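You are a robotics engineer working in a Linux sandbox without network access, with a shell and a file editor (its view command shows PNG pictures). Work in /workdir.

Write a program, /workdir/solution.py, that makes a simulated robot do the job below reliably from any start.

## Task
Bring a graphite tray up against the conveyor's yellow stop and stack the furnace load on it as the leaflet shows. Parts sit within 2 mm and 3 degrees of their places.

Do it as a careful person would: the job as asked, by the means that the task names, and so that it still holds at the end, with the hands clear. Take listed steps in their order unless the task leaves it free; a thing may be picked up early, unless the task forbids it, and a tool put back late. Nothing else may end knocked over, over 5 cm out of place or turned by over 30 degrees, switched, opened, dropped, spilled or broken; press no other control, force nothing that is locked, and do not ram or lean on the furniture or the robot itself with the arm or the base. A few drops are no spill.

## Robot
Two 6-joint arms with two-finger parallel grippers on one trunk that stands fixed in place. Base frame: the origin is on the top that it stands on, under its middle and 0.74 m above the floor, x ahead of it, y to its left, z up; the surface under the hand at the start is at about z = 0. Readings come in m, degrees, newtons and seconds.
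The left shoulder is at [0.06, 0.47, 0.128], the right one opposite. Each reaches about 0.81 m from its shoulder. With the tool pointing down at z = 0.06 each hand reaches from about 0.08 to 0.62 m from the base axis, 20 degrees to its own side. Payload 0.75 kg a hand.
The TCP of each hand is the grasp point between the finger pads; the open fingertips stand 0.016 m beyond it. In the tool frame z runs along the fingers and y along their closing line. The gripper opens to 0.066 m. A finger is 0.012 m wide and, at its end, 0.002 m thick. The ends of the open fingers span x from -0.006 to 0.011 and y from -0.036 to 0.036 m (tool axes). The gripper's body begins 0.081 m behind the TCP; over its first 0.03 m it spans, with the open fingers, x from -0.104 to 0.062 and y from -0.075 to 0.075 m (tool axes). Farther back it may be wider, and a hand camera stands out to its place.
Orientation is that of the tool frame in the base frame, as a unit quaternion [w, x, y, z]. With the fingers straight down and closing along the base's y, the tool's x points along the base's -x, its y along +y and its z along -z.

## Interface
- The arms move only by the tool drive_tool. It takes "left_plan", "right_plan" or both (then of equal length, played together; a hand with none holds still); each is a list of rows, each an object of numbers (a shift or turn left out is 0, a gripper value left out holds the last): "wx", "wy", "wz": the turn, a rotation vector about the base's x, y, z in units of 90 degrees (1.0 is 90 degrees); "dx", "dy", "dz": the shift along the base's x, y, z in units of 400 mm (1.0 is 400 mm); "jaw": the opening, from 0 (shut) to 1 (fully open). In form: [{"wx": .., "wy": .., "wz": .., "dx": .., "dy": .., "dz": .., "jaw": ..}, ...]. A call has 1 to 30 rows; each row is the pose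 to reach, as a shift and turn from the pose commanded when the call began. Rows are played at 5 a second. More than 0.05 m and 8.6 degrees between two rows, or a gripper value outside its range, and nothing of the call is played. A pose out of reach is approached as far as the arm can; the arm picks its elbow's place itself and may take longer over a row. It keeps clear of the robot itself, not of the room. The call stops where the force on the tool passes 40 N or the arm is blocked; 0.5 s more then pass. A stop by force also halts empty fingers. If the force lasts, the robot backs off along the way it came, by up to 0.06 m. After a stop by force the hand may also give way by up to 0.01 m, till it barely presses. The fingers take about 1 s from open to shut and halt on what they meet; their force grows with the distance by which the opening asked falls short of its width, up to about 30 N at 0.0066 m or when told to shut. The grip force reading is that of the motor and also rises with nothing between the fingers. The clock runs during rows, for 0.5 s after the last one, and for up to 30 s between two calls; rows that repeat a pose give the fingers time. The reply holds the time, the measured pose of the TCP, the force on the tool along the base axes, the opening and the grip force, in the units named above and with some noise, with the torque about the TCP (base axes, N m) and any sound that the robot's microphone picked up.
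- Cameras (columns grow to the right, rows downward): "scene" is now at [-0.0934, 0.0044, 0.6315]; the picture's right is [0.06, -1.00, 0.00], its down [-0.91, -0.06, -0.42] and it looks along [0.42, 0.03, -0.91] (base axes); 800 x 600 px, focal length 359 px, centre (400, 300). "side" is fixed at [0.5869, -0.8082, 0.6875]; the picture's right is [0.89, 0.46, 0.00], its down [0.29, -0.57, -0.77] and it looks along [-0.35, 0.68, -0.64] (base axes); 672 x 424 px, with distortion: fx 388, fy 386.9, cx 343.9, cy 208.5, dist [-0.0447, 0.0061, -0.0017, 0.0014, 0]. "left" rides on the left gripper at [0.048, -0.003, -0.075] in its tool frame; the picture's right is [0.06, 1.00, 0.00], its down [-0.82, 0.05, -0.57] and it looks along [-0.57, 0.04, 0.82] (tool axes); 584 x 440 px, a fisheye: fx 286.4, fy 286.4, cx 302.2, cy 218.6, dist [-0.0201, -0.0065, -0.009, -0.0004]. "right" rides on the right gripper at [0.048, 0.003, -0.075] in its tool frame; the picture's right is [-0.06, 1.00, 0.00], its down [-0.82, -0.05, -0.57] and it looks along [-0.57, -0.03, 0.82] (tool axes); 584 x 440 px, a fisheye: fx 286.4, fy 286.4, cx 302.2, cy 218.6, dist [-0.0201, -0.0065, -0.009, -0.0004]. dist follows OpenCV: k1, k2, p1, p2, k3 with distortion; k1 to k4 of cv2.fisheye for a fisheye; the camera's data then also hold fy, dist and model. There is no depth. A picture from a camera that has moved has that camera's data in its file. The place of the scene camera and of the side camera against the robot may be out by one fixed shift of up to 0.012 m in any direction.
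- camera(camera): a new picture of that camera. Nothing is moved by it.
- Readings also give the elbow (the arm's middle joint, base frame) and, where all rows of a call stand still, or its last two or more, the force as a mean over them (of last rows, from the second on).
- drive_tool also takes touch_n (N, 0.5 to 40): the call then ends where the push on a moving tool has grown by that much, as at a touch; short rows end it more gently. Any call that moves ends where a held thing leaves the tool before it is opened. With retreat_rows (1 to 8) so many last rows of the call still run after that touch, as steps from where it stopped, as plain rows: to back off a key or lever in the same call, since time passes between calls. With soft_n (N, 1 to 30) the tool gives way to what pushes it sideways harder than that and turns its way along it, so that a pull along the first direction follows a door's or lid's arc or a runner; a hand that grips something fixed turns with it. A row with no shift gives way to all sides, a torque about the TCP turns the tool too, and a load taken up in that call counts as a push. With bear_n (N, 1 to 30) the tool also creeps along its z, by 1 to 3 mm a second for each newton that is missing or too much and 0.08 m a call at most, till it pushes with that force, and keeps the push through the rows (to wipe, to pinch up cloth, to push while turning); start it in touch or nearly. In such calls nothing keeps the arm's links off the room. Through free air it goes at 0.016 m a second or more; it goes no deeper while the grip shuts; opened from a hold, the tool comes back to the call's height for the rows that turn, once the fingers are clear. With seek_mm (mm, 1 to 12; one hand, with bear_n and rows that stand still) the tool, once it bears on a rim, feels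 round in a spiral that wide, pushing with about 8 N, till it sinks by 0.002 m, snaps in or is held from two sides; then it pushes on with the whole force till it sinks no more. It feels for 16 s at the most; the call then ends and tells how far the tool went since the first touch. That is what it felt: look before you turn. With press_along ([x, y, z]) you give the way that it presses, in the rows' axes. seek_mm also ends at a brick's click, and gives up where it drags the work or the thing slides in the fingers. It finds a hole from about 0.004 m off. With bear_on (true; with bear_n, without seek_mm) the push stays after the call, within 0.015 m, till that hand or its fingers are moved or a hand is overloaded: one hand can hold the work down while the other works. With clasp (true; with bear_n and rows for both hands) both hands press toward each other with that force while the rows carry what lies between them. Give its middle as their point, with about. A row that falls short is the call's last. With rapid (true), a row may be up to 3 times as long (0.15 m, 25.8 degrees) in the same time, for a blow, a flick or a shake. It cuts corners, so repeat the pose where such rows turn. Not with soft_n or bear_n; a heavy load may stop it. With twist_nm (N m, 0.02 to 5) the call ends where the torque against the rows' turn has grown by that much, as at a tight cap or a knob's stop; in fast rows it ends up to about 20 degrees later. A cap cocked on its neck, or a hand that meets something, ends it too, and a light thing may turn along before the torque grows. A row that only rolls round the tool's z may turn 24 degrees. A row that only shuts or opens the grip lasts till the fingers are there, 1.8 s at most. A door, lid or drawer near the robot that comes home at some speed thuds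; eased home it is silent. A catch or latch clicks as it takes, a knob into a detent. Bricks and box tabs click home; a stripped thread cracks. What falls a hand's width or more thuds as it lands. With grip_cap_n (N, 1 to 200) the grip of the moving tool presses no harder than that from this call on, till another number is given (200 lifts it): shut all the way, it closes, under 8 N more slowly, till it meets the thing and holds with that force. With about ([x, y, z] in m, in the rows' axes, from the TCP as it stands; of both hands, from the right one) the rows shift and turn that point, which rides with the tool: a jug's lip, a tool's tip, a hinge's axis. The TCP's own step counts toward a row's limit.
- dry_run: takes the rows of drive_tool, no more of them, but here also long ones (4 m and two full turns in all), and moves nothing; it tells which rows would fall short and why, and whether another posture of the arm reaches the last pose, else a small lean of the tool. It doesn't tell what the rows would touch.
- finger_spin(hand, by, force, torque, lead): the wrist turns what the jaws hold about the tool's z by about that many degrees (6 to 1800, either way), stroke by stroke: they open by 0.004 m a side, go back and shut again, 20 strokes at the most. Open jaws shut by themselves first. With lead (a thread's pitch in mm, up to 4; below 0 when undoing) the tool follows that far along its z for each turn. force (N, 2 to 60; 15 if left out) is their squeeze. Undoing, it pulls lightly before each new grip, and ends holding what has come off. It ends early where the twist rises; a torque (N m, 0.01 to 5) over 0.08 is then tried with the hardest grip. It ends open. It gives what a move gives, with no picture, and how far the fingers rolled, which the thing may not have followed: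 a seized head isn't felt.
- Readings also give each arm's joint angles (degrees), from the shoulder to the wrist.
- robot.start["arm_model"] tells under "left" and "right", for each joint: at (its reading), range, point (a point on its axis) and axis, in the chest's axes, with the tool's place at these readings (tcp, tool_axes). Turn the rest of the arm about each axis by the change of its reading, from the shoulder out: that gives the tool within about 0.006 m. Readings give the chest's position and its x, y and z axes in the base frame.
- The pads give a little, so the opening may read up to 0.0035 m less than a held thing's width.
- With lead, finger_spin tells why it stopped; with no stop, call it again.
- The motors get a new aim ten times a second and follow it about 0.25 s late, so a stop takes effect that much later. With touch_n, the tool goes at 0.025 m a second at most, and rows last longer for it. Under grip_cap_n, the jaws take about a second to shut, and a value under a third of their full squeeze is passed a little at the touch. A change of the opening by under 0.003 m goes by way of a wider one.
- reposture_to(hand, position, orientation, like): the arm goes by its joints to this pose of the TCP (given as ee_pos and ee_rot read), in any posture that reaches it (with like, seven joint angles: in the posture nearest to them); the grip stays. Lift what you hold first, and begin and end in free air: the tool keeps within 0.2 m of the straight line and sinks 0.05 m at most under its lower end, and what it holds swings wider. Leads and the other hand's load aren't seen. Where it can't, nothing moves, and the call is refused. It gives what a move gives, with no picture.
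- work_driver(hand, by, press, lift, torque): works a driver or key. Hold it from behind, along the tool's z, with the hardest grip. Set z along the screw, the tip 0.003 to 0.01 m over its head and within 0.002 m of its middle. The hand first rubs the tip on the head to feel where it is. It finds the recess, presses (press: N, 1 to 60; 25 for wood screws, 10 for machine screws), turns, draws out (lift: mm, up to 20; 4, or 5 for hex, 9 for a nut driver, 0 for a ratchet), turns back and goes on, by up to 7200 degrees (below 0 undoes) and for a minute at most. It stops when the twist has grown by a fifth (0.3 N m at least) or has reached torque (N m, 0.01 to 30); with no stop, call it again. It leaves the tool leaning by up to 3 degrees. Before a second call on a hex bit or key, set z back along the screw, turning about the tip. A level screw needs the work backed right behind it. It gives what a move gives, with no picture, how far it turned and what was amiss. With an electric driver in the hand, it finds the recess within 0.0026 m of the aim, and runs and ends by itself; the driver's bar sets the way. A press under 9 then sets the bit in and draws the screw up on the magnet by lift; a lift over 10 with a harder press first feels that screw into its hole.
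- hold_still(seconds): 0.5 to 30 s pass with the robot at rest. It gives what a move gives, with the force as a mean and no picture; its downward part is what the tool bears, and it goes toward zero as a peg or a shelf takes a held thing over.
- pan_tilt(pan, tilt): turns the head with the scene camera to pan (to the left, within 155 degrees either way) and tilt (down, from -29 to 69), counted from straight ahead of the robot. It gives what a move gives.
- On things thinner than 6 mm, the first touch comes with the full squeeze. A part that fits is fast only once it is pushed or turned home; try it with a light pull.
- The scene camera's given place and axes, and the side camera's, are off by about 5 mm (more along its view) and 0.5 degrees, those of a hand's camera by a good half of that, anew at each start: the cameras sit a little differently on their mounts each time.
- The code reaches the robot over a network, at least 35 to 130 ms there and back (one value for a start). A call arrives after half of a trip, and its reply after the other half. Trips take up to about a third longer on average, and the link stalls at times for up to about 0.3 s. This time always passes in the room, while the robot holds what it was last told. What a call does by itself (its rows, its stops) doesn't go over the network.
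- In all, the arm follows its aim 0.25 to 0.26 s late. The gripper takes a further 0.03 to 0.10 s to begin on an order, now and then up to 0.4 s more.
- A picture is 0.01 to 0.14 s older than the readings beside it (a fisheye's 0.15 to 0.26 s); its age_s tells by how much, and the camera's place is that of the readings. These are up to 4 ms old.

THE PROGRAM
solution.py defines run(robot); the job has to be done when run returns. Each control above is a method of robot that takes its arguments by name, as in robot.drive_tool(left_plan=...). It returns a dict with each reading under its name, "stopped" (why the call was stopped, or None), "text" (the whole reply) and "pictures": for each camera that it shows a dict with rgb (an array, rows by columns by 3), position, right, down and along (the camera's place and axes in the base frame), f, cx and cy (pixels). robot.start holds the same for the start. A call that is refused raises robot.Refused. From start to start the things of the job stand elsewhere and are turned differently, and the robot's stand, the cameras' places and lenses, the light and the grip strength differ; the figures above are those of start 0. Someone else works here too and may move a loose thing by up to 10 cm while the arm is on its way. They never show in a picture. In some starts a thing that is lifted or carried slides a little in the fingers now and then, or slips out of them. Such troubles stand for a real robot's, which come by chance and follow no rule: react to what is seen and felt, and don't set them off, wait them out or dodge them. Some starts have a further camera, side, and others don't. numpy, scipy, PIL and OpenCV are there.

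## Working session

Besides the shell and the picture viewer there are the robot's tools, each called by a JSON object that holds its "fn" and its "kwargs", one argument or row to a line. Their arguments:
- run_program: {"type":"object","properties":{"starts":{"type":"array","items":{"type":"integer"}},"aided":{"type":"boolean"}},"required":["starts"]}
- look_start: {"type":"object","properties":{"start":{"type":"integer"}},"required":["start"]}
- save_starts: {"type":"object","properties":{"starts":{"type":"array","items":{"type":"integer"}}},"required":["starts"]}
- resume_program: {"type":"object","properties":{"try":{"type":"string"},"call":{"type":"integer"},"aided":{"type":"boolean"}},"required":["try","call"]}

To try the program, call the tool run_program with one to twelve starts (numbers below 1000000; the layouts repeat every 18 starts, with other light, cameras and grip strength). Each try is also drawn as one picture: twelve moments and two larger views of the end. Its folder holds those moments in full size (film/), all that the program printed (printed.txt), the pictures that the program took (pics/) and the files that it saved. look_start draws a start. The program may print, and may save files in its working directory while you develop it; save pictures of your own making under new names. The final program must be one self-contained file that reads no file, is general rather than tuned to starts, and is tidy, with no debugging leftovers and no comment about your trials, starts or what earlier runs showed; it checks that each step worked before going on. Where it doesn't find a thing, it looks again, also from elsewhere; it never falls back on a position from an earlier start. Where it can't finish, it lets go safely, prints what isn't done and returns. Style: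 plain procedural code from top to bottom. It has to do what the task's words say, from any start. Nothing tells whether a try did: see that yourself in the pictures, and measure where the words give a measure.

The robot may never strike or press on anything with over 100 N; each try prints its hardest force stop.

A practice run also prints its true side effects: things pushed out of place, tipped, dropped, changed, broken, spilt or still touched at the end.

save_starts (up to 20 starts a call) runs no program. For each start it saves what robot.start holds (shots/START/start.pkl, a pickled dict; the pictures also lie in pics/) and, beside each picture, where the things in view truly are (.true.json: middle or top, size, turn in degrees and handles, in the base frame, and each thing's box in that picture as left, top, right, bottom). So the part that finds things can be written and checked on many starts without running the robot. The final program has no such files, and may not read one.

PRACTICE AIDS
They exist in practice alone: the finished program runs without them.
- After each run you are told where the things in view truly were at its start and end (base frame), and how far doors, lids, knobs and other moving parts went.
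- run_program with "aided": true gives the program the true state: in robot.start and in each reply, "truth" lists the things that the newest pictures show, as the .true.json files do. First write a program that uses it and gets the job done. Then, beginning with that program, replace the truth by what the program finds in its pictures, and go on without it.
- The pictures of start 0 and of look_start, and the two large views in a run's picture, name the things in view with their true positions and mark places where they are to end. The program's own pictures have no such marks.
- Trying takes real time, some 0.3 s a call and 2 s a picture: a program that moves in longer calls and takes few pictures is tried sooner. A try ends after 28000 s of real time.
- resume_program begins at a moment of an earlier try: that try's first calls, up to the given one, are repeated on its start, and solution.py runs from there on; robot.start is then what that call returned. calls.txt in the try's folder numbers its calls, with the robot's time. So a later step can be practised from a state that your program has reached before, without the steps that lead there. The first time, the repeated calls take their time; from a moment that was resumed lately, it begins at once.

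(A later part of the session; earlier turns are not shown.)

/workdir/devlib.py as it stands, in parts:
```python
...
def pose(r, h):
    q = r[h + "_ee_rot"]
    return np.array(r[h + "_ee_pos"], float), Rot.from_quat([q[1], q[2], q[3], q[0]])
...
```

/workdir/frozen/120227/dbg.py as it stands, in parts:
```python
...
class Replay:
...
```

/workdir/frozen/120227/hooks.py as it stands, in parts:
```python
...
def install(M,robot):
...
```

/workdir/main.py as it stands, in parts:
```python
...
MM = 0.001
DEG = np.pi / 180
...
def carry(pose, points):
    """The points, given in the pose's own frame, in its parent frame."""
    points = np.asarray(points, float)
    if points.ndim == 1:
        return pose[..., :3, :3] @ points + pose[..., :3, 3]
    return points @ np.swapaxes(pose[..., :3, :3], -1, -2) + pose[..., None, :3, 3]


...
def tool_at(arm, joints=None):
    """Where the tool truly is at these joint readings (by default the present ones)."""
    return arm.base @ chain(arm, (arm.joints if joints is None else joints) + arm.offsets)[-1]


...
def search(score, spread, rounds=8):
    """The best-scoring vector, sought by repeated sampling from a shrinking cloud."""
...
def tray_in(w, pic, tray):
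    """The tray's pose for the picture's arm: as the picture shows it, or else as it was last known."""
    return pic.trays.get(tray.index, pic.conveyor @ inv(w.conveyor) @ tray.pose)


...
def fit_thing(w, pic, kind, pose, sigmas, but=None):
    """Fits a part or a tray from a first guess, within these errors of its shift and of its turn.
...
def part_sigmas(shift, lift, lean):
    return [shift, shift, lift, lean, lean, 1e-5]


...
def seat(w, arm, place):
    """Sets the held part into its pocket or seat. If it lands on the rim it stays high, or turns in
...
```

View /workdir/runs/033_start2008/film.png

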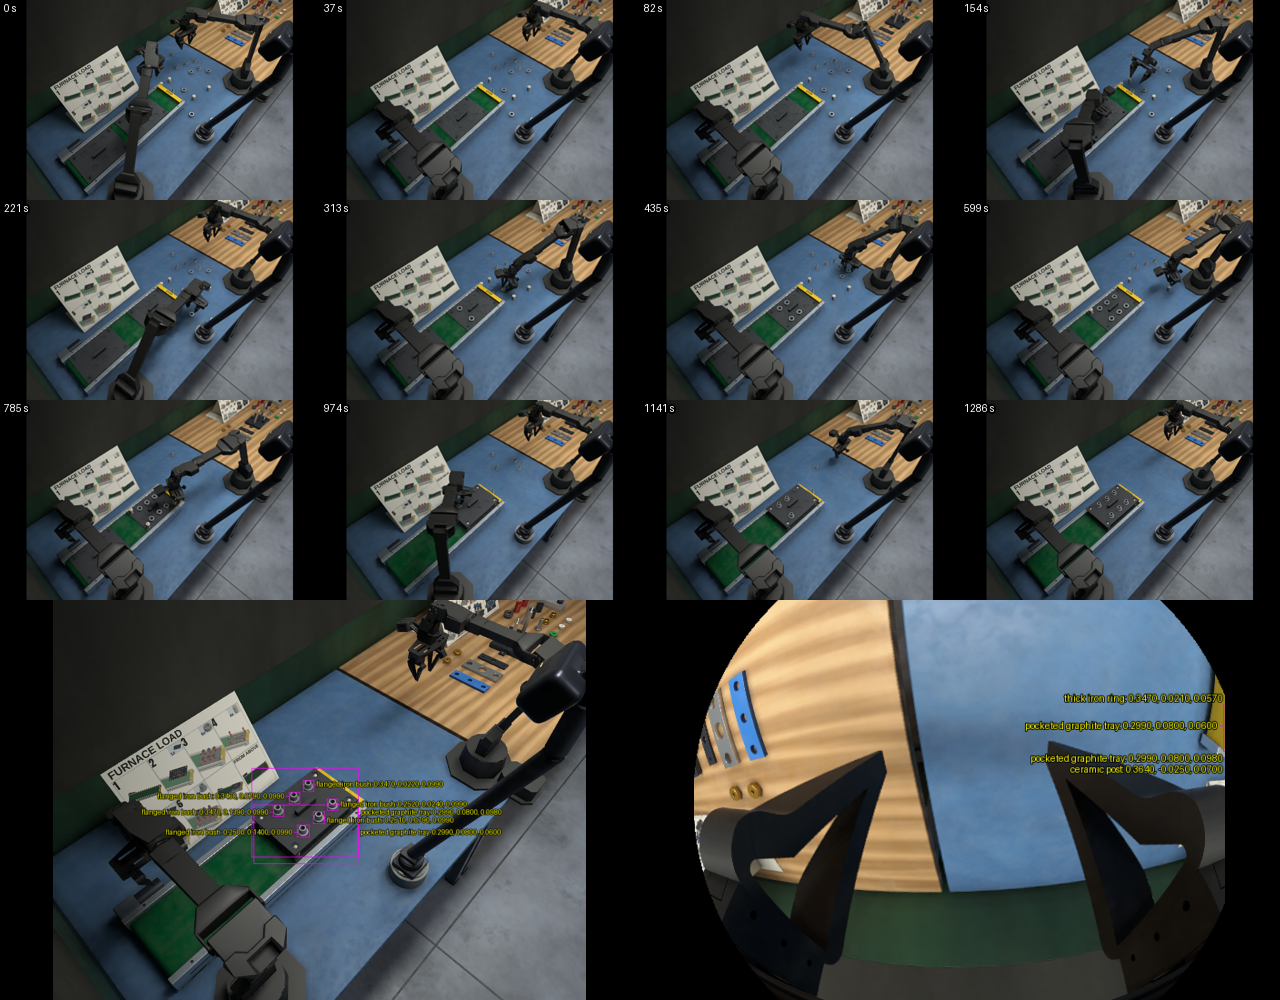

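```bash
cd /workdir; ls runs/*/calls.pkl | wc -l; ls runs/*/calls.pkl | sed 's/_start.*//' | uniq -c; cat > tmp/t033.py <<'EOF'
import numpy as np
np.set_printoptions(suppress=True,precision=1,linewidth=200)
# lower, upper, rings, bushes, posts (mm), from the reply of run 033
D={
2000:((299,29),(299,29),[(347,30),(347,-29),(251,30),(252,88),(252,-28)],[(347,29),(250,29),(251,87),(346,-29),(250,-29),(347,88)],[(232,-75),(234,134),(365,133)]),
2001:((300,30),(300,28),[(252,-29),(348,31),(349,-30),(252,88),(349,88),(252,29)],[(349,86),(251,28),(348,28),(348,-31),(253,86),(253,-30)],[(366,133),(366,-75)]),
2002:((300,80),(300,80),[(348,79),(348,138),(251,21),(349,21),(252,139),(252,79)],[(347,139),(251,80),(252,22),(349,22),(251,139),(348,81)],[(366,185),(365,-25)]),
2003:((300,-21),(299,-20),[(346,37),(252,-20),(347,-80),(348,-20),(251,37)],[(347,-19),(346,-77),(251,-19),(346,40),(250,39),(251,-78)],[(233,-124),(365,-124),(365,84)]),
2004:((300,80),(300,79),[(253,137),(252,80),(348,22),(348,138),(349,79)],[(348,138),(252,22),(348,21),(252,138),(348,80),(251,78)],[(366,184),(234,-25),(235,184)]),
2005:((300,30),(299,29),[(251,89),(251,30),(347,-29),(348,30),(347,88),(252,-29)],[(251,88),(347,88),(251,31),(252,-30),(348,-29),(347,29)],[(233,134),(234,-75)]),
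2006:((301,29),(300,29),[(349,87),(349,-30),(252,-29),(253,29),(253,86),(348,28)],[(252,86),(347,-31),(348,29),(350,87),(251,28),(252,-29)],[(368,133),(234,-74)]),
2007:((300,29),(300,29),[(252,29),(348,-29),(251,-30),(348,87),(253,86)],[(348,29),(253,87),(348,87),(252,28),(349,-29),(252,-30)],[(233,-75),(365,-75),(365,133)]),
2008:((299,80),(299,80),[(348,137),(252,139),(347,21),(252,79),(348,80),(252,22)],[(346,79),(251,79),(347,139),(347,22),(252,24),(250,140)],[(364,-25),(366,184)]),
2009:((300,29),(299,29),[(348,-28),(348,28),(251,-30),(348,88),(253,87),(251,28)],[(346,88),(348,-29),(252,-28),(250,88),(251,30),(347,28)],[(366,-74),(234,133)]),
2010:((299,29),(300,29),[(348,29),(347,-30),(348,89),(252,-30),(253,88)],[(348,87),(252,29),(252,87),(250,-30),(348,28),(348,-29)],[(366,133),(365,-75),(233,-75)]),
2011:((300,29),(299,29),[(346,-30),(252,88),(348,29),(251,29),(348,89)],[(252,88),(251,29),(346,87),(251,-29),(347,27),(347,-31)],[(365,133),(234,133),(233,-75)]),
}
P=np.array([(x,y) for y in (58,0,-58) for x in (48,-48)]); S=np.array([(x,y) for y in (104,-104) for x in (66,-66)])
def off(pts,base,nom):
    r=np.array(pts)-base; i=np.linalg.norm(r[:,None]-nom,axis=2).argmin(1); assert len(set(i))==len(i); return r-nom[i],nom[i]
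A=[]
for s,(lo,up,R,B,Q) in D.items():
    o=[off(R,lo,P),off(Q,lo,S),off(B,up,P),off(B,lo,P)]
    print(s,'upper',np.subtract(up,lo),*[f'{n} {np.linalg.norm(x[0],axis=1).max():.1f}' for n,x in zip(('ring','post','bush','bush/lower'),o)])
    A+=[np.c_[o[0][0],o[0][1]],np.c_[o[2][0],o[2][1]]]
A=np.vstack(A)
for p in P:
    m=(A[:,2:]==p).all(1); print(p,A[m,:2].mean(0).round(2).tolist(),A[m,:2].std(0).round(2).tolist())
EOF
python tmp/t033.py; tail -42 runs/033_start2008/calls.txt | cut -c1-110
```

```text
36
      4 runs/007
      4 runs/008
      4 runs/009
      2 runs/010
      2 runs/011
      4 runs/012
      4 runs/014
      1 runs/015
      1 runs/016
      1 runs/021
      3 runs/024
      1 runs/029
      1 runs/030
      1 runs/031
      3 runs/032
2000 upper [0 0] ring 1.4 post 1.4 bush 1.0 bush/lower 1.0
2001 upper [ 0 -2] ring 2.2 post 1.0 bush 1.0 bush/lower 3.0
2002 upper [0 0] ring 1.4 post 1.4 bush 1.4 bush/lower 1.4
2003 upper [-1  1] ring 2.0 post 1.4 bush 2.2 bush/lower 3.6
2004 upper [ 0 -1] ring 1.4 post 1.0 bush 1.4 bush/lower 2.2
2005 upper [-1 -1] ring 1.4 post 1.0 bush 2.0 bush/lower 2.0
2006 upper [-1  0] ring 1.4 post 1.4 bush 2.2 bush/lower 2.8
2007 upper [0 0] ring 1.4 post 1.0 bush 1.0 bush/lower 1.0
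2008 upper [0 0] ring 1.4 post 1.4 bush 2.2 bush/lower 2.2
2009 upper [-1  0] ring 1.4 post 1.0 bush 1.4 bush/lower 2.2
2010 upper [1 0] ring 2.2 post 1.0 bush 2.2 bush/lower 1.4
2011 upper [-1  0] ring 2.2 post 1.0 bush 2.0 bush/lower 2.2
[48 58] [-0.04, 0.52] [0.86, 0.77]
[-48  58] [0.17, 0.42] [0.85, 0.81]
[48  0] [0.04, -0.13] [0.46, 0.85]
[-48   0] [-0.3, -0.09] [0.55, 0.83]
[ 48 -58] [-0.04, -0.5] [0.79, 0.82]
[-48 -58] [0.0, -0.19] [0.87, 0.85]
593 1203.7 s drive_tool
594 1206.5 s drive_tool
595 1209.4 s drive_tool
596 1211.4 s drive_tool
597 1211.6 s camera
598 1212.5 s drive_tool
599 1213.6 s drive_tool
600 1216.6 s drive_tool
601 1216.7 s camera
602 1220.2 s drive_tool
603 1220.3 s camera
604 1221.8 s drive_tool
605 1224.7 s drive_tool
606 1227.5 s drive_tool
607 1227.6 s camera
608 1230.1 s drive_tool
609 1231.4 s drive_tool
610 1232.4 s drive_tool
611 1235.4 s drive_tool
612 1235.6 s camera
613 1239.2 s drive_tool
614 1239.3 s camera
615 1242.4 s drive_tool
616 1245.2 s drive_tool
617 1247.3 s drive_tool
618 1247.4 s camera
619 1248.4 s drive_tool
620 1249.4 s drive_tool
621 1252.4 s drive_tool
622 1252.6 s camera
623 1255.1 s drive_tool
624 1255.3 s camera
625 1261.5 s drive_tool
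626 1265.7 s drive_tool
627 1265.8 s camera
628 1269.4 s drive_tool
629 1269.5 s camera
630 1273.8 s drive_tool
631 1279.0 s drive_tool
632 1279.2 s camera
633 1280.8 s drive_tool
634 1286.1 s drive_tool
```

View /workdir/start0/pics/000_scene.png

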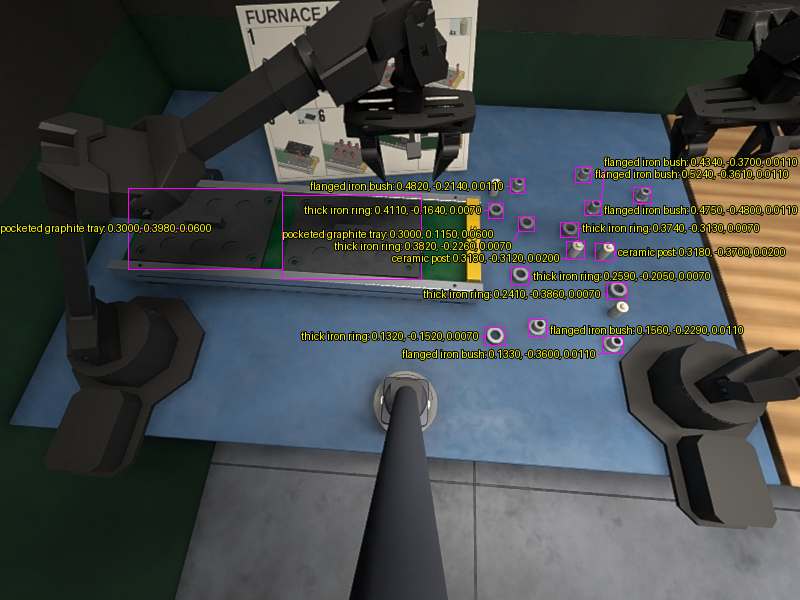

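```bash
cd /workdir; cat hooks.py; cat dbg.py; cat replay.py
```

```text
"""Development prints, patched over the program's functions."""
import numpy as np, time
np.set_printoptions(suppress=True,precision=2,linewidth=200)
def install(M,robot):
    def wrap(name,after,before=None):
        f=getattr(M,name,None)
        if f is None: return
        def g(*a,**k):
            try: before and before(*a,**k)
            except Exception as e: print('hook',name,repr(e))
            r=f(*a,**k)
            try: after and after(r,*a,**k)
            except Exception as e: print('hook',name,repr(e))
            return r
        setattr(M,name,g)
    def P(*a): print(f'[{robot.n} {robot.t:.0f}s]',*a,flush=True)
    M.P=P; D=np.degrees; mm=lambda p:p[:3,3]*1000
    def truth(name,near):
        c=[t for t in (robot.truth or []) if name in t['name']]
        if not c: return None
        t=min(c,key=lambda t:np.linalg.norm(np.array(t['centre'])-near[:3]))
        return ([round(1000*v) for v in t['centre']],t['tilt'],t['yaw']) if np.hypot(*(np.array(t['centre'][:2])-near[:2]))<0.03 else None
    M.truth=truth
    def desc(p): return f"{p.kind}({','.join(str(round(v*1000)) for v in M.centre_of(p))} lean {D(M.lean_of(p.pose)):.0f} to {D(np.arctan2(p.pose[1,2],p.pose[0,2])):.0f})"
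    M.desc=desc
    def ph(pic,w,arm):
        pic.n=robot.n
        P('photo',arm.name,pic.fitted,'off',(M.carry(w.conveyor@M.inv(pic.conveyor),M.tool_at(arm)[:3,3])*1000-mm(M.tool_at(arm))).round(1) if pic.fitted else '',pic.matched/(pic.shown+1e-9),pic.shown.astype(int),{k:(mm(M.inv(pic.conveyor)@v),D(M.turn_of(M.inv(pic.conveyor)@v))) for k,v in pic.trays.items()}.__repr__().replace('array','')) if hasattr(pic,'matched') else P('photo',arm.name)
    wrap('photo',ph)
    def cal(r,w,arm,v): P('CAL',arm.name,[int(100*p.matched[0]/p.shown[0]) for p in r],D(arm.offsets),'mount',mm(arm.mount),'base',(M.carry(arm.base,arm.shoulder)-arm.shoulder)*1000,D(M.turn_of(arm.base)))
    wrap('calibrate',cal)
    wrap('find_conveyor',lambda r,w:P('conveyor',mm(w.conveyor),D(M.turn_of(w.conveyor))))
    wrap('find_card',lambda r,w,p:P('card',r,mm(w.card),D(M.turn_of(w.card))))
    wrap('note_parts',lambda r,w,p:P('parts',len(w.parts),''.join(sorted(q.kind[0] for q in M.loose_parts(w))),*[f'ODD {desc(q)} {truth(q.kind,M.centre_of(q))}' for q in M.loose_parts(w) if M.fallen(q) or q.pose[2,3]>.02]))
    def tv(r,w,arm,goal,o=None): P('travel',arm.name,mm(M.tool_at(arm,goal)),'q',D(goal).round(),'miss',D(arm.joints-goal))
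    wrap('travel',tv)
    n0=[0]
    def st0(*a,**k): n0[0]=robot.n
    def st(r,w,arm,goal,*a,**k): P('settle',robot.n-n0[0],'miss',mm(M.tool_at(arm))-mm(M.tool_at(arm,goal)),'bias',D(arm.bias))
    wrap('settle',st,st0)
    wrap('descend',lambda r,w,arm,pose,*a:P('descend miss',mm(M.tool_at(arm))-mm(pose),D(M.turn_of(M.tool_at(arm)@M.inv(pose))),'tilt',round(180-D(M.lean_of(pose)))))
    wrap('close_on',lambda r,w,arm,t,*a:P('CLOSED',t.kind,round(arm.opening*1000,1),'grip',mm(arm.grip),arm.grip[:3,2]))
    wrap('pick',None,lambda w,arm,part,*a:P('PICK',arm.name,desc(part),truth(part.kind,M.centre_of(part))))
    wrap('measure_grip',lambda r,w,arm,pic:P('inhand',r,mm(arm.grip),D(arm.grip[:2,2]),'grasp',mm(arm.grasp)))
    def lo(r,w,arm,target,*a):
        P('LOWERED',arm.holds.kind,mm(arm.holds.pose)-mm(target),'lean',D(arm.holds.pose[:2,2]),'tool',round(180-D(M.lean_of(M.tool_at(arm)))),'F',arm.reading[arm.name+'_ft_force'])
    wrap('lower_onto',lo)
    def sp(f,w,pic,place):
        if f.clear: P('  sight',place.kind,mm(place.seat)[:2],f'pic {pic.n} sight {f.sight:.2f} match {f.match:.2f} lean {D(f.lean):.1f}','T' if f.telling else '',truth(place.kind,mm(place.tray.pose@place.seat)/1000+(0,0,.01)))
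    wrap('sight_place',sp)
    wrap('guide',lambda r,w,p,*a:P('guided',mm(w.arms[0].holds.pose)-mm(p),D(M.turn_of(w.arms[0].holds.pose@M.inv(p))),'bias',D(w.arms[0].bias)))
    wrap('sight_tray',lambda r,w,t,p:P('SIGHT',mm(M.inv(r)@t.pose),D(M.turn_of(M.inv(r)@t.pose)),'tool',mm(M.tool_at(w.arms[0])),'F',w.arms[0].reading['left_ft_force'],truth('tray',t.pose[:3,3])))
    wrap('release_tray',lambda r,w,t:P('TRAY SET',mm(M.inv(w.conveyor)@t.pose),D(M.turn_of(M.inv(w.conveyor)@t.pose)),truth('tray',t.pose[:3,3])))
    wrap('refind_tray',lambda r,w,t:P('REFOUND',mm(t.pose),D(M.turn_of(t.pose)),truth('tray',t.pose[:3,3])))
    wrap('push_tray',None,lambda w,t,way:P('PUSH',way))
    oft=M.fit_thing
    def ft(w,pic,kind,pose,*a):
        r=oft(w,pic,kind,pose,*a)
        if __import__('sys')._getframe(1).f_code.co_name=='descend': P('  last look',f'{r.sight:.2f} {r.match:.2f}',mm(r.pose)-mm(pose))
        return r
    M.fit_thing=ft
    wrap('put_aside',lambda r,w,arm,t:P('ASIDE'))
    wrap('recover',lambda r,w:P('RECOVERED',len(w.parts)))
    wrap('inspect',lambda r,w,p:P('INSPECTED',[q.done for q in p]),lambda w,p:P('INSPECT'))
    wrap('survey',lambda r,w:P('SURVEY',len(w.parts),''.join(sorted(q.kind[0] for q in w.parts))))
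    for s in ('make_room','square_up','stack_tray'): wrap(s,None,lambda w,s=s:P(s.upper()))
    od=M.drive
    def dr(w,arm,path,*a,**k):
        r=od(w,arm,path,*a,**k)
        if __import__('sys')._getframe(1).f_code.co_name=='descend': P('  descent goal q',D(path[-1]).round(1),'miss',D(arm.joints-path[-1]),mm(M.tool_at(arm))-mm(M.tool_at(arm,path[-1])),'bias',D(arm.bias),'F',arm.reading[arm.name+'_ft_force'],arm.reading['text'][:0])
        return r
    M.drive=dr
"""Development wrapper: records replies so that a run can be replayed offline."""
import pickle, time, sys, os, traceback, numpy as np, cv2
class Tap:
    def __init__(s, robot):
        s._r=robot; s.start=robot.start; s.Refused=robot.Refused; s.n=0; s.t=0; s.f=open('calls.pkl','wb'); s._put('start',{},robot.start); s.truth=robot.start.get('truth')
    def _put(s,name,kw,r):
        r=dict(r)
        if r.get('pictures'): r['pictures']={k:{**p,'rgb':cv2.imencode('.png',np.asarray(p['rgb']))[1]} for k,p in r['pictures'].items()}
        pickle.dump((name,kw,r),s.f); s.f.flush()
    def __getattr__(s,name):
        def call(**kw):
            r=getattr(s._r,name)(**kw); s.n+=1; s.t=r.get('t',s.t); s.truth=r.get('truth',s.truth); s._put(name,kw,r); return r
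        return call
def calls(folder):
    f=open(folder+'/calls.pkl','rb')
    while True:
        try: name,kw,r=pickle.load(f)
        except Exception: return
        if r.get('pictures'): r['pictures']={k:{**p,'rgb':cv2.imdecode(p['rgb'],1)} for k,p in r['pictures'].items()}
        yield name,kw,r
class End(BaseException): pass
class Replay:
    class Refused(Exception): pass
    def __init__(s,folder):
        s.it=calls(folder); s.start=next(s.it)[2]; s.n=0; s.t=0; s.truth=s.start.get('truth')
    def __getattr__(s,name):
        def call(**kw):
            try: n,k,r=next(s.it)
            except StopIteration: raise End('end')
            if n!=name: raise End(f'diverged at {s.n}: {name} vs {n}')
            s.n+=1; s.t=r.get('t',s.t); s.truth=r.get('truth',s.truth); return r
        return call
import os; os.environ['OMP_NUM_THREADS']='1'; os.environ['OPENBLAS_NUM_THREADS']='1'
import sys, importlib; sys.path.insert(0,'/workdir')
import main, hooks, dbg
r=dbg.Replay(sys.argv[1]); hooks.install(main,r)
try: importlib.import_module(sys.argv[2]).job(main,r)
except dbg.End as e: print('END',e)
```

```bash
cd /workdir; grep -n "^def " src/b_arm.py src/c_see.py | cut -c1-150
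```

```text
src/b_arm.py:3:def read_pose(reading, name):
src/b_arm.py:8:def camera_pose(data):
src/b_arm.py:13:def new_arm(start, name, index):
src/b_arm.py:28:def chain(arm, joints):
src/b_arm.py:37:def unchain(arm, pose):
src/b_arm.py:49:def tool_at(arm, joints=None):
src/b_arm.py:54:def joints_for(arm, pose):
src/b_arm.py:58:def elbow_clear(arm, joints):
src/b_arm.py:64:def strain(arm, joints):
src/b_arm.py:71:def pointing(heading, tilt, roll=0.0):
src/b_arm.py:76:def heading_to(arm, point):
src/b_arm.py:80:def take_reading(arm, reading):
src/b_arm.py:88:def drive(w, arm, path, opening=None):
src/b_arm.py:98:def command(w, arm, poses, opening=None):
src/b_arm.py:125:def has_slipped(arm):
src/b_arm.py:129:def set_jaws(w, arm, opening):
src/b_arm.py:133:def relax(w, arm):
src/b_arm.py:139:def take_up_aim(w, arm):
src/b_arm.py:151:def eased(count):
src/b_arm.py:156:def sweep(arm, start, goal):
src/b_arm.py:164:def straight(arm, start, goal, stride=8 * MM):
src/b_arm.py:171:def moving_points(arm, opening):
src/b_arm.py:176:def clearance(poses, points, solids):
src/b_arm.py:180:def loose_parts_layer():
src/b_arm.py:185:def lifted_to(arm, joints, height, radius):
src/b_arm.py:193:def find_way(w, arm, start, goal, opening):
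src/b_arm.py:214:def parking(arm):
src/b_arm.py:218:def route(w, arm, goal, opening):
src/b_arm.py:228:def travel(w, arm, goal, opening=None):
src/b_arm.py:238:def park(w, arm):
src/b_arm.py:244:def go(w, arm, goal, opening=None):
src/b_arm.py:252:def lead_in(arm, goal, onward):
src/b_arm.py:267:def learn_bias(arm, goal, share):
src/b_arm.py:271:def settle(w, arm, goal, tolerance, tries, onward=(0, 0, 0)):
src/b_arm.py:284:def shift_tool(w, arm, shift, stride=4 * MM):
src/b_arm.py:289:def dipped(arm, joints, depth):
src/b_arm.py:294:def dip(w, arm, depth):
src/c_see.py:3:def project(pic, points):
src/c_see.py:15:def rays(pic, pixels):
src/c_see.py:26:def look_up(image, pixels, outside):
src/c_see.py:32:def pixels_of(pic, points):
src/c_see.py:36:def spread_out(pic, flags):
src/c_see.py:41:def covered(pic, pose, solids, grow):
src/c_see.py:46:def blur(image, sigma):
src/c_see.py:50:def develop(data, arm=None):
src/c_see.py:73:def search(score, spread, rounds=8):
src/c_see.py:83:def edge_peaks(pic, pixels, normals, dark, reach):
src/c_see.py:103:def track(pic, bodies, poses_at, state, spread, scales):
src/c_see.py:137:def in_sight(pic, camera, pose, edges, solids, farthest=0.42):
src/c_see.py:146:def tray_in_sight(w, pic, camera, tray, pose, solids):
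src/c_see.py:168:def arm_doubt():
src/c_see.py:173:def renew_doubt(w, first, sigmas):
src/c_see.py:179:def doubt_tray(w, tray, shift, turn, lift=0.05 * MM, lean=0.02 * DEG):
src/c_see.py:183:def camera_link(w, arm, joints):
src/c_see.py:199:def put_tray(w, tray, pose):
src/c_see.py:206:def correct(w, change):
src/c_see.py:217:def align_colours(w, pic, camera, spread):
src/c_see.py:240:def fit_scene(w, pic):
src/c_see.py:302:def tray_in(w, pic, tray):
src/c_see.py:307:def photo(w, arm):
src/c_see.py:321:def view_of(w, arm, point, span, turn=0.0, tilt=-15 * DEG):
src/c_see.py:343:def look_at(w, arms, point, span, turn=0.0, tilt=-15 * DEG):
src/c_see.py:353:def sight_conveyor(pic):
src/c_see.py:382:def find_conveyor(w):
src/c_see.py:399:def tray_on_belt(w, pics, others):
src/c_see.py:419:def find_trays(w, pics):
src/c_see.py:427:def find_card(w, pics):
src/c_see.py:453:def find_fingers(arm, pics):
src/c_see.py:472:def calibrate(w, arm, views):
src/c_see.py:497:def fit_thing(w, pic, kind, pose, sigmas, but=None):
src/c_see.py:520:def part_sigmas(shift, lift, lean):
src/c_see.py:524:def refind_tray(w, tray):
src/c_see.py:553:def grounds(w):
src/c_see.py:560:def pale_areas(pic, area, colour):
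src/c_see.py:572:def disc(radius):
src/c_see.py:576:def busy_areas(pic, area, tray):
src/c_see.py:588:def stands_out(pic, area, ground):
src/c_see.py:594:def at_height(pic, pixels, height):
src/c_see.py:599:def match_outline(pic, evidence, kind, pose):
src/c_see.py:618:def identify(w, pic, evidence, spot, lacking, last):
src/c_see.py:643:def open_view(w, pic, points):
src/c_see.py:653:def patches(w, pic, evidence, height):
src/c_see.py:664:def loose_parts(w):
src/c_see.py:668:def lacking_kinds(w):
src/c_see.py:672:def forget(w, part):
src/c_see.py:677:def note_parts(w, pic):
src/c_see.py:708:def seek_parts(w, enough, radius=1.0):
```

```bash
cd /workdir; sed -n '80,150p;250,310p' src/b_arm.py; sed -n '83,135p;165,352p;497,522p' src/c_see.py
```

```text
def take_reading(arm, reading):
    arm.reading = reading
    arm.joints = unchain(arm, read_pose(reading, arm.name))
    arm.opening = reading[arm.name + "_grip_width"]
    if arm.holds:
        arm.holds.pose = tool_at(arm) @ arm.grip


def drive(w, arm, path, opening=None):
    """Plays rows of joint angles. Each joint is led by its friction's slack in the way that it turns."""
    commands, last = [], arm.joints if len(path) == 1 else path[0]
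    for joints in path:
        arm.slack = np.where(np.abs(joints - last) > 1e-5, np.sign(joints - last) * JOINT_SLACK, arm.slack)
        commands.append(joints + arm.slack + arm.bias)
        last = joints
    command(w, arm, chain(arm, np.array(commands))[-1], opening)


def command(w, arm, poses, opening=None):
    """Sends poses of the drawn arm, in calls that keep to the limits."""
    steps, last = [], arm.aim
    for pose in poses:
        shift, turn = pose[:3, 3] - last[:3, 3], turn_of(pose @ inv(last))
        count = int(max(norm(shift) / 0.048, norm(turn) / (8.3 * DEG))) + 1
        steps += [frame(last[:3, 3] + share * shift, share * turn) @ frame(turn=turn_of(last))
                  for share in np.arange(1, count + 1) / count]
        last = pose
    while steps:
        rows, start = [], arm.aim
        while steps and len(rows) < 30 and norm(turn_of(arm.aim @ inv(start))) < 160 * DEG:
            arm.aim = steps.pop(0)
            values = np.r_[(arm.aim[:3, 3] - start[:3, 3]) / 0.4, turn_of(arm.aim @ inv(start)) / (90 * DEG)]
            rows.append(dict(zip(("dx", "dy", "dz", "wx", "wy", "wz"), values.tolist())))
            if opening is not None:
                rows[-1]["jaw"] = float(min(1, opening / FULL_OPENING))
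        take_reading(arm, w.robot.drive_tool(**{arm.name + "_plan": rows}))
        arm.parked = False
        trouble = arm.reading["stopped"] or ("out of reach" if "out of reach" in arm.reading["text"] else None)
        if trouble:
            arm.aim, arm.adrift = read_pose(arm.reading, arm.name), True
            raise Setback(f"the {arm.name} arm was stopped ({trouble})")
        if has_slipped(arm):
            raise Setback(f"the {arm.holds.kind} has slipped out of the {arm.name} hand")


def has_slipped(arm):
    return arm.holds is not None and arm.opening < 8 * MM


def set_jaws(w, arm, opening):
    command(w, arm, [arm.aim], opening)


def relax(w, arm):
    """Takes the push off whatever the hand bears on, without moving it."""
    arm.slack = np.zeros(6)
    command(w, arm, chain(arm, (arm.joints + arm.bias)[None])[-1])


def take_up_aim(w, arm):
    """Commands an absolute pose in free air, so that later shifts start from a known one."""
    arm.aim = read_pose(arm.reading, arm.name)
    x, y, z, real = Rotation.from_matrix(arm.aim[:3, :3]).as_quat().tolist()
    try:
        take_reading(arm, w.robot.reposture_to(hand=arm.name, position=arm.aim[:3, 3].tolist(), orientation=[real, x, y, z],
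                                               like=[float(a) for a in arm.reading[arm.name + "_joint angles"]]))
    except w.robot.Refused:
        pass
    arm.adrift = False




def lead_in(arm, goal, onward):
    """Joint offsets from which to come in, so that every joint is still turning as it arrives and
    stops where its friction always leaves it, while the tool hardly swerves. If the tool is to move
    on from there, each joint comes in the way that it will go on turning."""
    pose = tool_at(arm, goal)
    rates = (tool_at(arm, goal + 1e-4 * np.eye(6))[:, :3, 3] - pose[:3, 3]) / 1e-4
    natural = goal - joints_for(arm, frame(5 * MM * np.asarray(onward)) @ pose)
    leads = np.array(list(product((-1, 1), [0], *[(-1, 1)] * 4))) * JOINT_LEAD
    leads[:, 1] = np.clip((14 * MM - leads @ rates[:, 2]) / rates[1, 2], -3.5 * DEG, -JOINT_LEAD[1])
    shift = leads @ rates
    swerve = norm(shift[:, :2], axis=1) / np.maximum(shift[:, 2], 1e-4)
    against = (np.sign(leads) != np.sign(natural)) @ np.abs(natural) / (0.5 * DEG)
    return leads[np.argmin(swerve + against)], rates[1]


def learn_bias(arm, goal, share):
    arm.bias = np.clip(arm.bias + share * (goal - arm.joints), -4 * DEG, 4 * DEG)


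def settle(w, arm, goal, tolerance, tries, onward=(0, 0, 0)):
    """Brings the arm to these joint angles from just above, and learns its bias from each miss."""
    lead, fall = lead_in(arm, goal, onward)
    shares = np.array([1, 1, 0.7, 0.45, 0.27, 0.14, 0.06, 0.02, 0, 0])[:, None]
    for done in range(tries):
        drive(w, arm, np.vstack([arm.joints, goal + shares * lead]))
        miss = tool_at(arm)[:3, 3] - tool_at(arm, goal)[:3, 3]
        aside = norm(miss - fall * miss[2] / fall[2])
        learn_bias(arm, goal, 0.8 if aside > 2 * MM or abs(miss[2]) > 5 * MM else 1 / (done + 1.6))
        if aside < tolerance * (1 + done / 5) and abs(miss[2]) < 3.5 * MM:
            return


def shift_tool(w, arm, shift, stride=4 * MM):
    here = tool_at(arm)
    drive(w, arm, straight(arm, here, frame(shift) @ here, stride))


def dipped(arm, joints, depth):
    """The joint angles with the tool lowered by the shoulder alone."""
    return joints + np.eye(6)[1] * depth / norm(tool_at(arm, joints)[:2, 3] - arm.shoulder[:2])


def dip(w, arm, depth):
    """Lowers the hand by the shoulder alone, so that the other joints stay where they are."""
    start = unchain(arm, arm.aim)
    path = start + eased(int(abs(depth) / (3 * MM)) + 2)[1:] * (dipped(arm, start, depth) - start)
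    command(w, arm, chain(arm, np.vstack([path, path[-1]]))[-1])


def edge_peaks(pic, pixels, normals, dark, reach):
    """The four strongest edges (or dark lines) across each pixel: their offsets and strengths."""
    offsets = np.arange(-reach - 2, reach + 2.1, 0.5)
    profile = 0
    for along in (-1.2, 0, 1.2):
        spots = (pixels + along * normals[:, ::-1] * (1, -1))[:, None] + offsets[:, None] * normals[:, None]
        columns, rows = spots[..., 0].astype(np.float32), spots[..., 1].astype(np.float32)
        profile = profile + cv2.remap(pic.soft, columns, rows, cv2.INTER_CUBIC, borderMode=cv2.BORDER_REPLICATE) / 3
    light = profile.mean(2)
    jump = np.sqrt(((profile[:, 5:-3] - profile[:, 3:-5]) ** 2).mean(2))
    dent = 0.7 * np.minimum(light[:, 8:], light[:, :-8]) + 0.3 * np.maximum(light[:, 8:], light[:, :-8]) - light[:, 4:-4]
    response = np.where(dark[:, None], dent, jump)
    before, here, after = response[:, :-2], response[:, 1:-1], response[:, 2:]
    where = offsets[5:-5] + 0.25 * (before - after) / np.minimum(before - 2 * here + after, -1e-6)
    height = np.where((here > before) & (here >= after) & (here > 0), here, 0)
    best = np.argsort(-height, 1)[:, :4]
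    height = np.take_along_axis(height, best, 1)
    return np.take_along_axis(where, best, 1), height ** 2 / (height ** 2 + 9) * np.sqrt(height / (height[:, :1] + 1e-6))


def track(pic, bodies, poses_at, state, spread, scales):
    """Fits edge models to the picture. `poses_at(state)` puts each body in the camera's frame, the
    state is held to zero by `spread`, and edges are matched ever more narrowly by `scales` (pixels).
    Gives the state, the picture's information on it, and each body's matched and shown edge length."""
    def pixels_at(state, points):
        return project(pic, np.vstack([carry(pose, p) for pose, p in zip(poses_at(state), points)]))

    def across(state):
        return ((pixels_at(state, points) - pixels) * normals).sum(1)

    edges, points = np.vstack(bodies), [middles(body) for body in bodies]
    if not len(edges):
        return state, np.zeros_like(spread), np.zeros(len(bodies)), np.zeros(len(bodies))
    pixels = pixels_at(state, points)
    pieces = pixels_at(state, [body[:, 3:6] for body in bodies]) - pixels_at(state, [body[:, :3] for body in bodies])
    length = norm(pieces, axis=1) + 1e-9
    normals = pieces[:, ::-1] * (1, -1) / length[:, None]
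    shown = edges[:, 7] * np.minimum(1, length / 3) * look_up(pic.inside, pixels, False)
    offsets, strengths = edge_peaks(pic, pixels, normals, edges[:, 6] > 0, max(3, round(2.2 * scales[0])))
    slope = np.stack([across(state + nudge) / 1e-6 for nudge in 1e-6 * np.eye(len(state))], 1)
    prior = inv(spread)
    for scale in np.repeat(scales, 3):
        misses = offsets - across(state)[:, None]
        votes = strengths * np.exp(-0.5 * (misses / scale) ** 2)
        total = votes.sum(1)
        weight = shown * total / (total + 0.15) / max(0.6 * scale, 0.6) ** 2
        information = slope.T @ (slope * weight[:, None])
        pull = slope.T @ (weight * (votes * misses).sum(1) / (total + 1e-9))
        state = state + np.linalg.solve(information + prior, pull - prior @ state)
    matched = shown * (strengths * np.exp(-0.5 * (offsets - across(state)[:, None]) ** 2)).max(1)
    owner = np.repeat(np.arange(len(bodies)), [len(body) for body in bodies])
    return state, information, np.bincount(owner, matched, len(bodies)), np.bincount(owner, shown, len(bodies))

# One covariance, w.doubt, covers both arms (joint offsets, camera mount and base: 18 numbers each),
# both trays (6 each) and the conveyor's place on the table (3).

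def arm_doubt():
    return np.r_[DEG * np.array([1.5, 0.5, 0.5, 4, 2.5, 4]), MM * np.array([2.5, 2.5, 4]), [0.4 * DEG] * 3,
                 MM * np.array([4, 4, 3]), DEG * np.array([0.3, 0.3, 0.3])]


def renew_doubt(w, first, sigmas):
    rows = slice(first, first + len(sigmas))
    w.doubt[rows, :] = w.doubt[:, rows] = 0
    w.doubt[rows, rows] = np.diag(np.square(sigmas))


def doubt_tray(w, tray, shift, turn, lift=0.05 * MM, lean=0.02 * DEG):
    renew_doubt(w, 36 + 6 * tray.index, [shift, shift, lift, lean, lean, turn])


def camera_link(w, arm, joints):
    """How the camera, its mount and the two trays move against the conveyor with each calibrated number."""
    link, first = np.zeros((24, 51)), 18 * arm.index
    frames = [arm.base @ f for f in chain(arm, joints + arm.offsets)]
    camera = frames[-1] @ arm.mount
    axes = [(f[:3, axis], f[:3, 3]) for f, axis in zip(frames, JOINT_AXES)] + [(axis, arm.shoulder) for axis in np.eye(3)]
    axes.append((-w.conveyor[:3, 2], w.conveyor[:3, 3]))
    for column, (axis, point) in zip([first + i for i in (0, 1, 2, 3, 4, 5, 15, 16, 17)] + [50], axes):
        link[:6, column] = np.r_[np.cross(axis, camera[:3, 3] - point) @ camera[:3, :3], axis @ camera[:3, :3]]
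    link[:3, first + 12:first + 15] = camera[:3, :3].T
    link[:6, first + 6:first + 12] = link[6:12, first + 6:first + 12] = np.eye(6)
    link[12:, 36:48] = np.eye(12)
    link[:3, 48:50] = -camera[:3, :3].T @ w.conveyor[:3, :2]
    return link


def put_tray(w, tray, pose):
    """Notes a tray's pose, and with it those of the parts on it."""
    tray.pose = pose
    for part in load_of(w, tray):
        part.pose = pose @ part.place.seat


def correct(w, change):
    for arm, part in zip(w.arms, change[:36].reshape(2, 18)):
        arm.offsets = arm.offsets + part[:6]
        arm.mount = arm.mount @ twist(part[6:12])
        arm.base = frame(arm.shoulder) @ twist(part[12:]) @ frame(-arm.shoulder) @ arm.base
    shift = w.conveyor @ planar(change[48:]) @ inv(w.conveyor)
    w.conveyor = shift @ w.conveyor
    for tray in w.trays:
        put_tray(w, tray, shift @ tray.pose @ twist(change[36 + 6 * tray.index:][:6]))


def align_colours(w, pic, camera, spread):
    """A rough correction of the camera's pose that lays the conveyor's colours over the picture's."""
    across, along = np.linspace(-0.08, 0.08, 14), np.arange(-0.1, BELT_END, 0.012)
    marks = [(grid(across, (-0.021, -0.012, -0.003), [STOP_TOP]), (-2, 3, -2, -2, 0)),
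             (grid(across, (STOP_BACK, 0), (0.052, 0.061)), (-2, 3, -2, -2, 0)),
             (grid(across, (-0.035, -0.05, -0.075, -0.11), [0]), (0, -3, -2, 1, 0)),
             (grid(across, (0.008, 0.02, 0.04, 0.07), [BELT_TOP]), (0.5, -3, 1, -2, 0)),
             (grid((-0.103, -0.092, 0.092, 0.103), along[6:], [RAIL_TOP]), (1, -2, -1, -1, 0.4)),
             (grid((-0.085, -0.05, 0.05, 0.085), along[9:], [BELT_TOP]), (0.6, -2, 1, -1, 0.4)),
             (grid((-0.15, -0.125, -0.11, 0.11, 0.125, 0.15), along, [0]), (-0.5, -2, -1, 1, 0.4))]
    points = carry(w.conveyor, np.vstack([points for points, _ in marks]))
    agreement = np.vstack([np.tile(scores, (len(points), 1)) for points, scores in marks])
    eye = camera[:3, 3]
    keep = (norm(points - eye, axis=1) < 0.45) & ~hidden(eye, points, placed(w.conveyor, conveyor_solids()), -MM)
    points, agreement, firmness = points[keep], agreement[keep], inv(spread)

    def score(trials):
        classes = look_up(pic.classes, project(pic, carry(inv(camera @ twist(trials)), points)), UNSEEN)
        return agreement[np.arange(len(points)), classes].sum(1) - 3 * ((trials @ firmness) * trials).sum(1)

    return search(score, spread, 10)


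def fit_scene(w, pic):
    """Fits the conveyor, the trays and the fingers to a hand's picture and refines the calibration.
    A further picture from the same posture starts where the last one ended, and tells about the trays
    alone. Leaves in pic.trays the pose of each tray that was found, as the calibrated arm would reach it."""
    arm, other = pic.arm, w.arms[1 - pic.arm.index]
    repeated = np.abs(pic.joints - arm.pictured_at).max() < 0.2 * DEG
    pic.pose, link = tool_at(arm, pic.joints) @ arm.mount, camera_link(w, arm, pic.joints)
    camera = pic.pose @ arm.unexplained if repeated else pic.pose
    noise = np.repeat([0.35 * MM, 0.1 * DEG, 0.2 * MM, 0.1 * DEG] + [0.1 * MM, 0.04 * DEG] * 2, 3)
    play = link[:, 18 * arm.index:][:, :6] * JOINT_PLAY
    spread = link @ w.doubt @ link.T + play @ play.T + np.diag(noise ** 2)
    fingers = finger_edges(pic.opening)[:None if arm.fingers_found and not arm.holds else 0]
    trays_at = [along_belt(w, tray.pose) for tray in w.trays]
    lost = np.trace(spread[3:6, 3:6]) > (1.3 * DEG) ** 2
    pic.conveyor, pic.trays, pic.fitted = pic.pose @ inv(camera) @ w.conveyor, {}, False

    def screens(*but):
        held = [holder.holds for holder in w.arms if holder.holds and not any(holder.holds is thing for thing in but)]
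        return obstacles(w, *but) + placed(tool_at(other), finger_solids(other.opening)) + sum(map(thing_solids, held), [])

    def poses_at(state):
        back = inv(camera @ twist(state[:6]))
        return ([back @ w.conveyor, inv(arm.mount @ twist(state[6:12]))]
                + [back @ tray.pose @ twist(state[12 + 6 * tray.index:][:6]) for tray in trays])

    sure = np.diag(spread)[np.arange(24) % 6 < 3].max() < (1.5 * MM) ** 2
    for tries in range(6 if lost else 1 + sure):
        trays, state = list(w.trays), np.zeros(24)
        if lost:
            state = spread[:, :6] @ np.linalg.solve(spread[:6, :6], align_colours(w, pic, camera, 1.5 * spread[:6, :6]))
        for scales in ([6, 4, 2.5], [3, 2, 1.3], [1.3, 0.9])[int(sure and not tries):]:
            here = camera @ twist(state[:6])
            poses = [here @ pose for pose in poses_at(state)]
            edges = conveyor_edges(carry(inv(poses[0]), here[:3, 3]), trays_at)
            bodies = [in_sight(pic, here, poses[0], edges, screens()), fingers]
            bodies += [tray_in_sight(w, pic, here, tray, pose, screens(tray, *load_of(w, tray)))
                       for tray, pose in zip(trays, poses[2:])]
            state, information, matched, shown = track(pic, bodies, poses_at, state, spread, scales)
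            if scales[0] == 3:
                trays = [tray for tray, m, s in zip(trays, matched[2:], shown[2:]) if s > 20 and m > 0.35 * s]
        pic.matched, pic.shown = matched, shown
        share = (matched.sum() - matched[1]) / (shown.sum() - shown[1] + 1e-9)
        needed = 0.8 if lost else 0.5 if share > 0.75 else 0.7
        pic.fitted = shown.sum() - shown[1] > 60 and share > 0.55 and matched[0] >= needed * shown[0] - 10
        if pic.fitted:
            break
    else:
        return
    gain = w.doubt @ link.T
    conveyor, _, *seen = poses_at(state)
    learns = np.full(51, not repeated)
    learns[36:48] = True
    correct(w, learns * (gain @ np.linalg.solve(spread, state)))
    w.doubt -= (learns[:, None] | learns) * (gain @ np.linalg.solve(np.eye(24) + information @ spread, information) @ gain.T)
    w.doubt = (w.doubt + w.doubt.T) / 2
    pic.pose = tool_at(arm, pic.joints) @ arm.mount
    pic.conveyor = pic.pose @ conveyor
    arm.pictured_at, arm.unexplained = pic.joints, inv(pic.pose) @ w.conveyor @ inv(conveyor)
    pic.trays = {tray.index: pic.pose @ pose for tray, pose, m, s in zip(trays, seen, matched[2:], shown[2:])
                 if s > 30 and m > 0.58 * s}


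def tray_in(w, pic, tray):
    """The tray's pose for the picture's arm: as the picture shows it, or else as it was last known."""
    return pic.trays.get(tray.index, pic.conveyor @ inv(w.conveyor) @ tray.pose)


def photo(w, arm):
    pic = develop(w.robot.camera(camera=arm.name)["pictures"][arm.name], arm)
    carriers = [other for other in w.arms if other.holds and other.holds.kind == "tray"]
    for other in carriers:
        doubt_tray(w, other.holds, 3 * MM, DEG, 2 * MM, 1.5 * DEG)
    fit_scene(w, pic)
    for other in carriers:
        if other.holds.index in pic.trays:
            other.grip = inv(tool_at(other)) @ pic.trays[other.holds.index]
    for other in w.arms:
        take_reading(other, other.reading)
    return pic


def view_of(w, arm, point, span, turn=0.0, tilt=-15 * DEG):
    """Joint angles from which the hand's camera sees the point, as near as can be to this distance,
    this turn away from the arm's own heading and this tilt; and the cost of that view."""
    options = grid(DEG * np.arange(-150, 151, 15), DEG * np.arange(-30, 46, 7.5), span + np.array([-0.04, 0, 0.04, 0.09]))
    sight = np.array([TIP_X, 0, TIP_Z]) - arm.mount[:3, 3]
    poses = frame(point) @ pointing(heading_to(arm, point) + options[:, 0], options[:, 1])
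    poses = poses @ frame(-arm.mount[:3, 3] - options[:, 2:] * sight / norm(sight))
    joints = joints_for(arm, poses)
    costs = 0.3 * strain(arm, joints) + np.abs(options - (turn, tilt, span)) @ (1 / (45 * DEG), 1 / (15 * DEG), 1 / 0.04)
    solids, points = obstacles(w) + [loose_parts_layer()], hand_points(FULL_OPENING)
    around, screens = hoop(14 * MM, 0, 6) + point, room_solids(w)
    around = around[distance(around, screens) > 0]
    best, found = np.inf, None
    for i in np.argsort(costs):
        if costs[i] >= best:
            break
        cost = costs[i] + 1.5 * hidden((poses[i] @ arm.mount)[:3, 3], around, screens).sum()
        if cost < best and clearance(poses[i], points, solids) > 22 * MM and clearance(poses[i], points, w.fixtures) > 35 * MM:
            best, found = cost, joints[i]
    return best, found


def look_at(w, arms, point, span, turn=0.0, tilt=-15 * DEG):
    """A picture of the point by whichever of these arms has the better view, or None."""
    views = [view_of(w, arm, point, span, turn, tilt) + (arm,) for arm in arms]
    for _, joints, arm in sorted(views, key=lambda view: view[0] + 1.5 * view[2].parked):
        if joints is not None and route(w, arm, joints, FULL_OPENING)[1] < 4 * MM:
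            go(w, arm, joints, FULL_OPENING)
            return photo(w, arm)
    return None


def fit_thing(w, pic, kind, pose, sigmas, but=None):
    """Fits a part or a tray from a first guess, within these errors of its shift and of its turn.
    Gives its pose, the share of its edges that are in sight, and how well those match."""
    spread, state = np.diag(np.square(sigmas)), np.zeros(6)
    solids = [solid for solid in obstacles(w, but, *load_of(w, but)) if distance([pose[:3, 3]], [solid])[0] < 0.12]
    back, span = inv(pic.pose), norm(pose[:3, 3] - pic.pose[:3, 3])
    wide = np.clip(max(sigmas[:2]) / span * pic.lens["f"], 1.3, 5)

    def poses_at(state):
        return [back @ frame(state[:3]) @ pose @ frame(turn=state[3:])]

    for scales in ([wide, (wide + 1.3) / 2, 1.3], [1.3, 0.9]):
        here = pic.pose @ poses_at(state)[0]
        if kind == "tray":
            body = edges = tray_in_sight(w, pic, pic.pose, but, here, solids)
        else:
            edges = part_edges(kind, carry(inv(here), pic.pose[:3, 3]))
            body = in_sight(pic, pic.pose, here, edges, solids)
        state, _, matched, shown = track(pic, [body], poses_at, state, spread, scales)
    return Record(kind=kind, pose=pic.pose @ poses_at(state)[0], sight=len(body) / max(1, len(edges)), span=span,
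                  match=matched[0] / (shown[0] + 1e-9), evidence=matched[0] - 0.5 * shown[0])


def part_sigmas(shift, lift, lean):
    return [shift, shift, lift, lean, lean, 1e-5]
```

```bash
cd /workdir; ls -t frozen | head -3; cat > tmp/offs.py <<'EOF'
# replay a recorded run; print where each seated part lies in its pocket, picture by picture
import os; os.environ['OMP_NUM_THREADS']='1'; os.environ['OPENBLAS_NUM_THREADS']='1'
import sys,re,io,contextlib
run=sys.argv[1]; fz=re.search(r"/workdir/frozen/\d+",open(run+'/solution.py').read()).group(0); sys.path.insert(0,fz)
import main as M, hooks, dbg, exp, cv2, numpy as np, pickle
cv2.setNumThreads(1)
r=dbg.Replay(run); hooks.install(M,r); OUT=[]
osp=M.sight_place; MM,DEG=M.MM,M.DEG
def sp(w,pic,place):
    f=osp(w,pic,place)
    if f.sight>0.5 and f.span<0.25:
        t=M.tray_in(w,pic,place.tray)@place.seat
        g=M.fit_thing(w,pic,place.kind,t,M.part_sigmas(1.5*MM,0.05*MM,0.1*DEG),place.part)
        eye=M.carry(M.inv(t),pic.pose[:3,3])
        OUT.append(dict(n=pic.n,kind=place.kind,seat=tuple((place.seat[:2,3]*1e3).round()),off=(M.inv(t)@g.pose)[:2,3]*1e3,match=g.match,sight=g.sight,eye=eye*1e3,
            seen=place.tray.index in pic.trays,arm=pic.arm.name,who=sys._getframe(1).f_code.co_name,
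            tray=(M.inv(pic.conveyor)@M.tray_in(w,pic,place.tray)),lower=M.inv(w.conveyor)@w.lower.pose,upper=M.inv(w.conveyor)@w.upper.pose,
            truth=M.truth(place.kind,(place.tray.pose@place.seat)[:3,3]+(0,0,.01)),ttray=M.truth('tray',place.tray.pose[:3,3])))
    return f
M.sight_place=sp
olo=M.lower_onto
def lo(w,arm,target,*a):
    h=olo(w,arm,target,*a)
    if sys._getframe(1).f_code.co_name=='seat':
        pl=sys._getframe(1).f_locals['place']; R=w.conveyor[:3,:3]
        OUT.append(dict(n=r.n,kind=pl.kind,seat=tuple((pl.seat[:2,3]*1e3).round()),who='lowered',off=((arm.holds.pose-target)[:3,3]@R)*1e3,tool=R.T@M.tool_at(arm)[:3,:3],arm=arm.name,nudge=sys._getframe(1).f_locals['nudge']*1e3))
    return h
M.lower_onto=lo
with contextlib.redirect_stdout(io.StringIO()):
    try: exp.job(M,r)
    except dbg.End as e: print('END',e,file=sys.stderr)
pickle.dump(OUT,open('tmp/offs_'+os.path.basename(run)+'.pkl','wb'))
EOF
(time python tmp/offs.py runs/032_start61) 2>&1 | tail -5 & (python tmp/offs.py runs/032_start62; python tmp/offs.py runs/032_start63) 2>&1 | tail; wait
```

```text
120227
094128
085101

real	0m45.806s
user	0m44.033s
sys	0m0.226s
```

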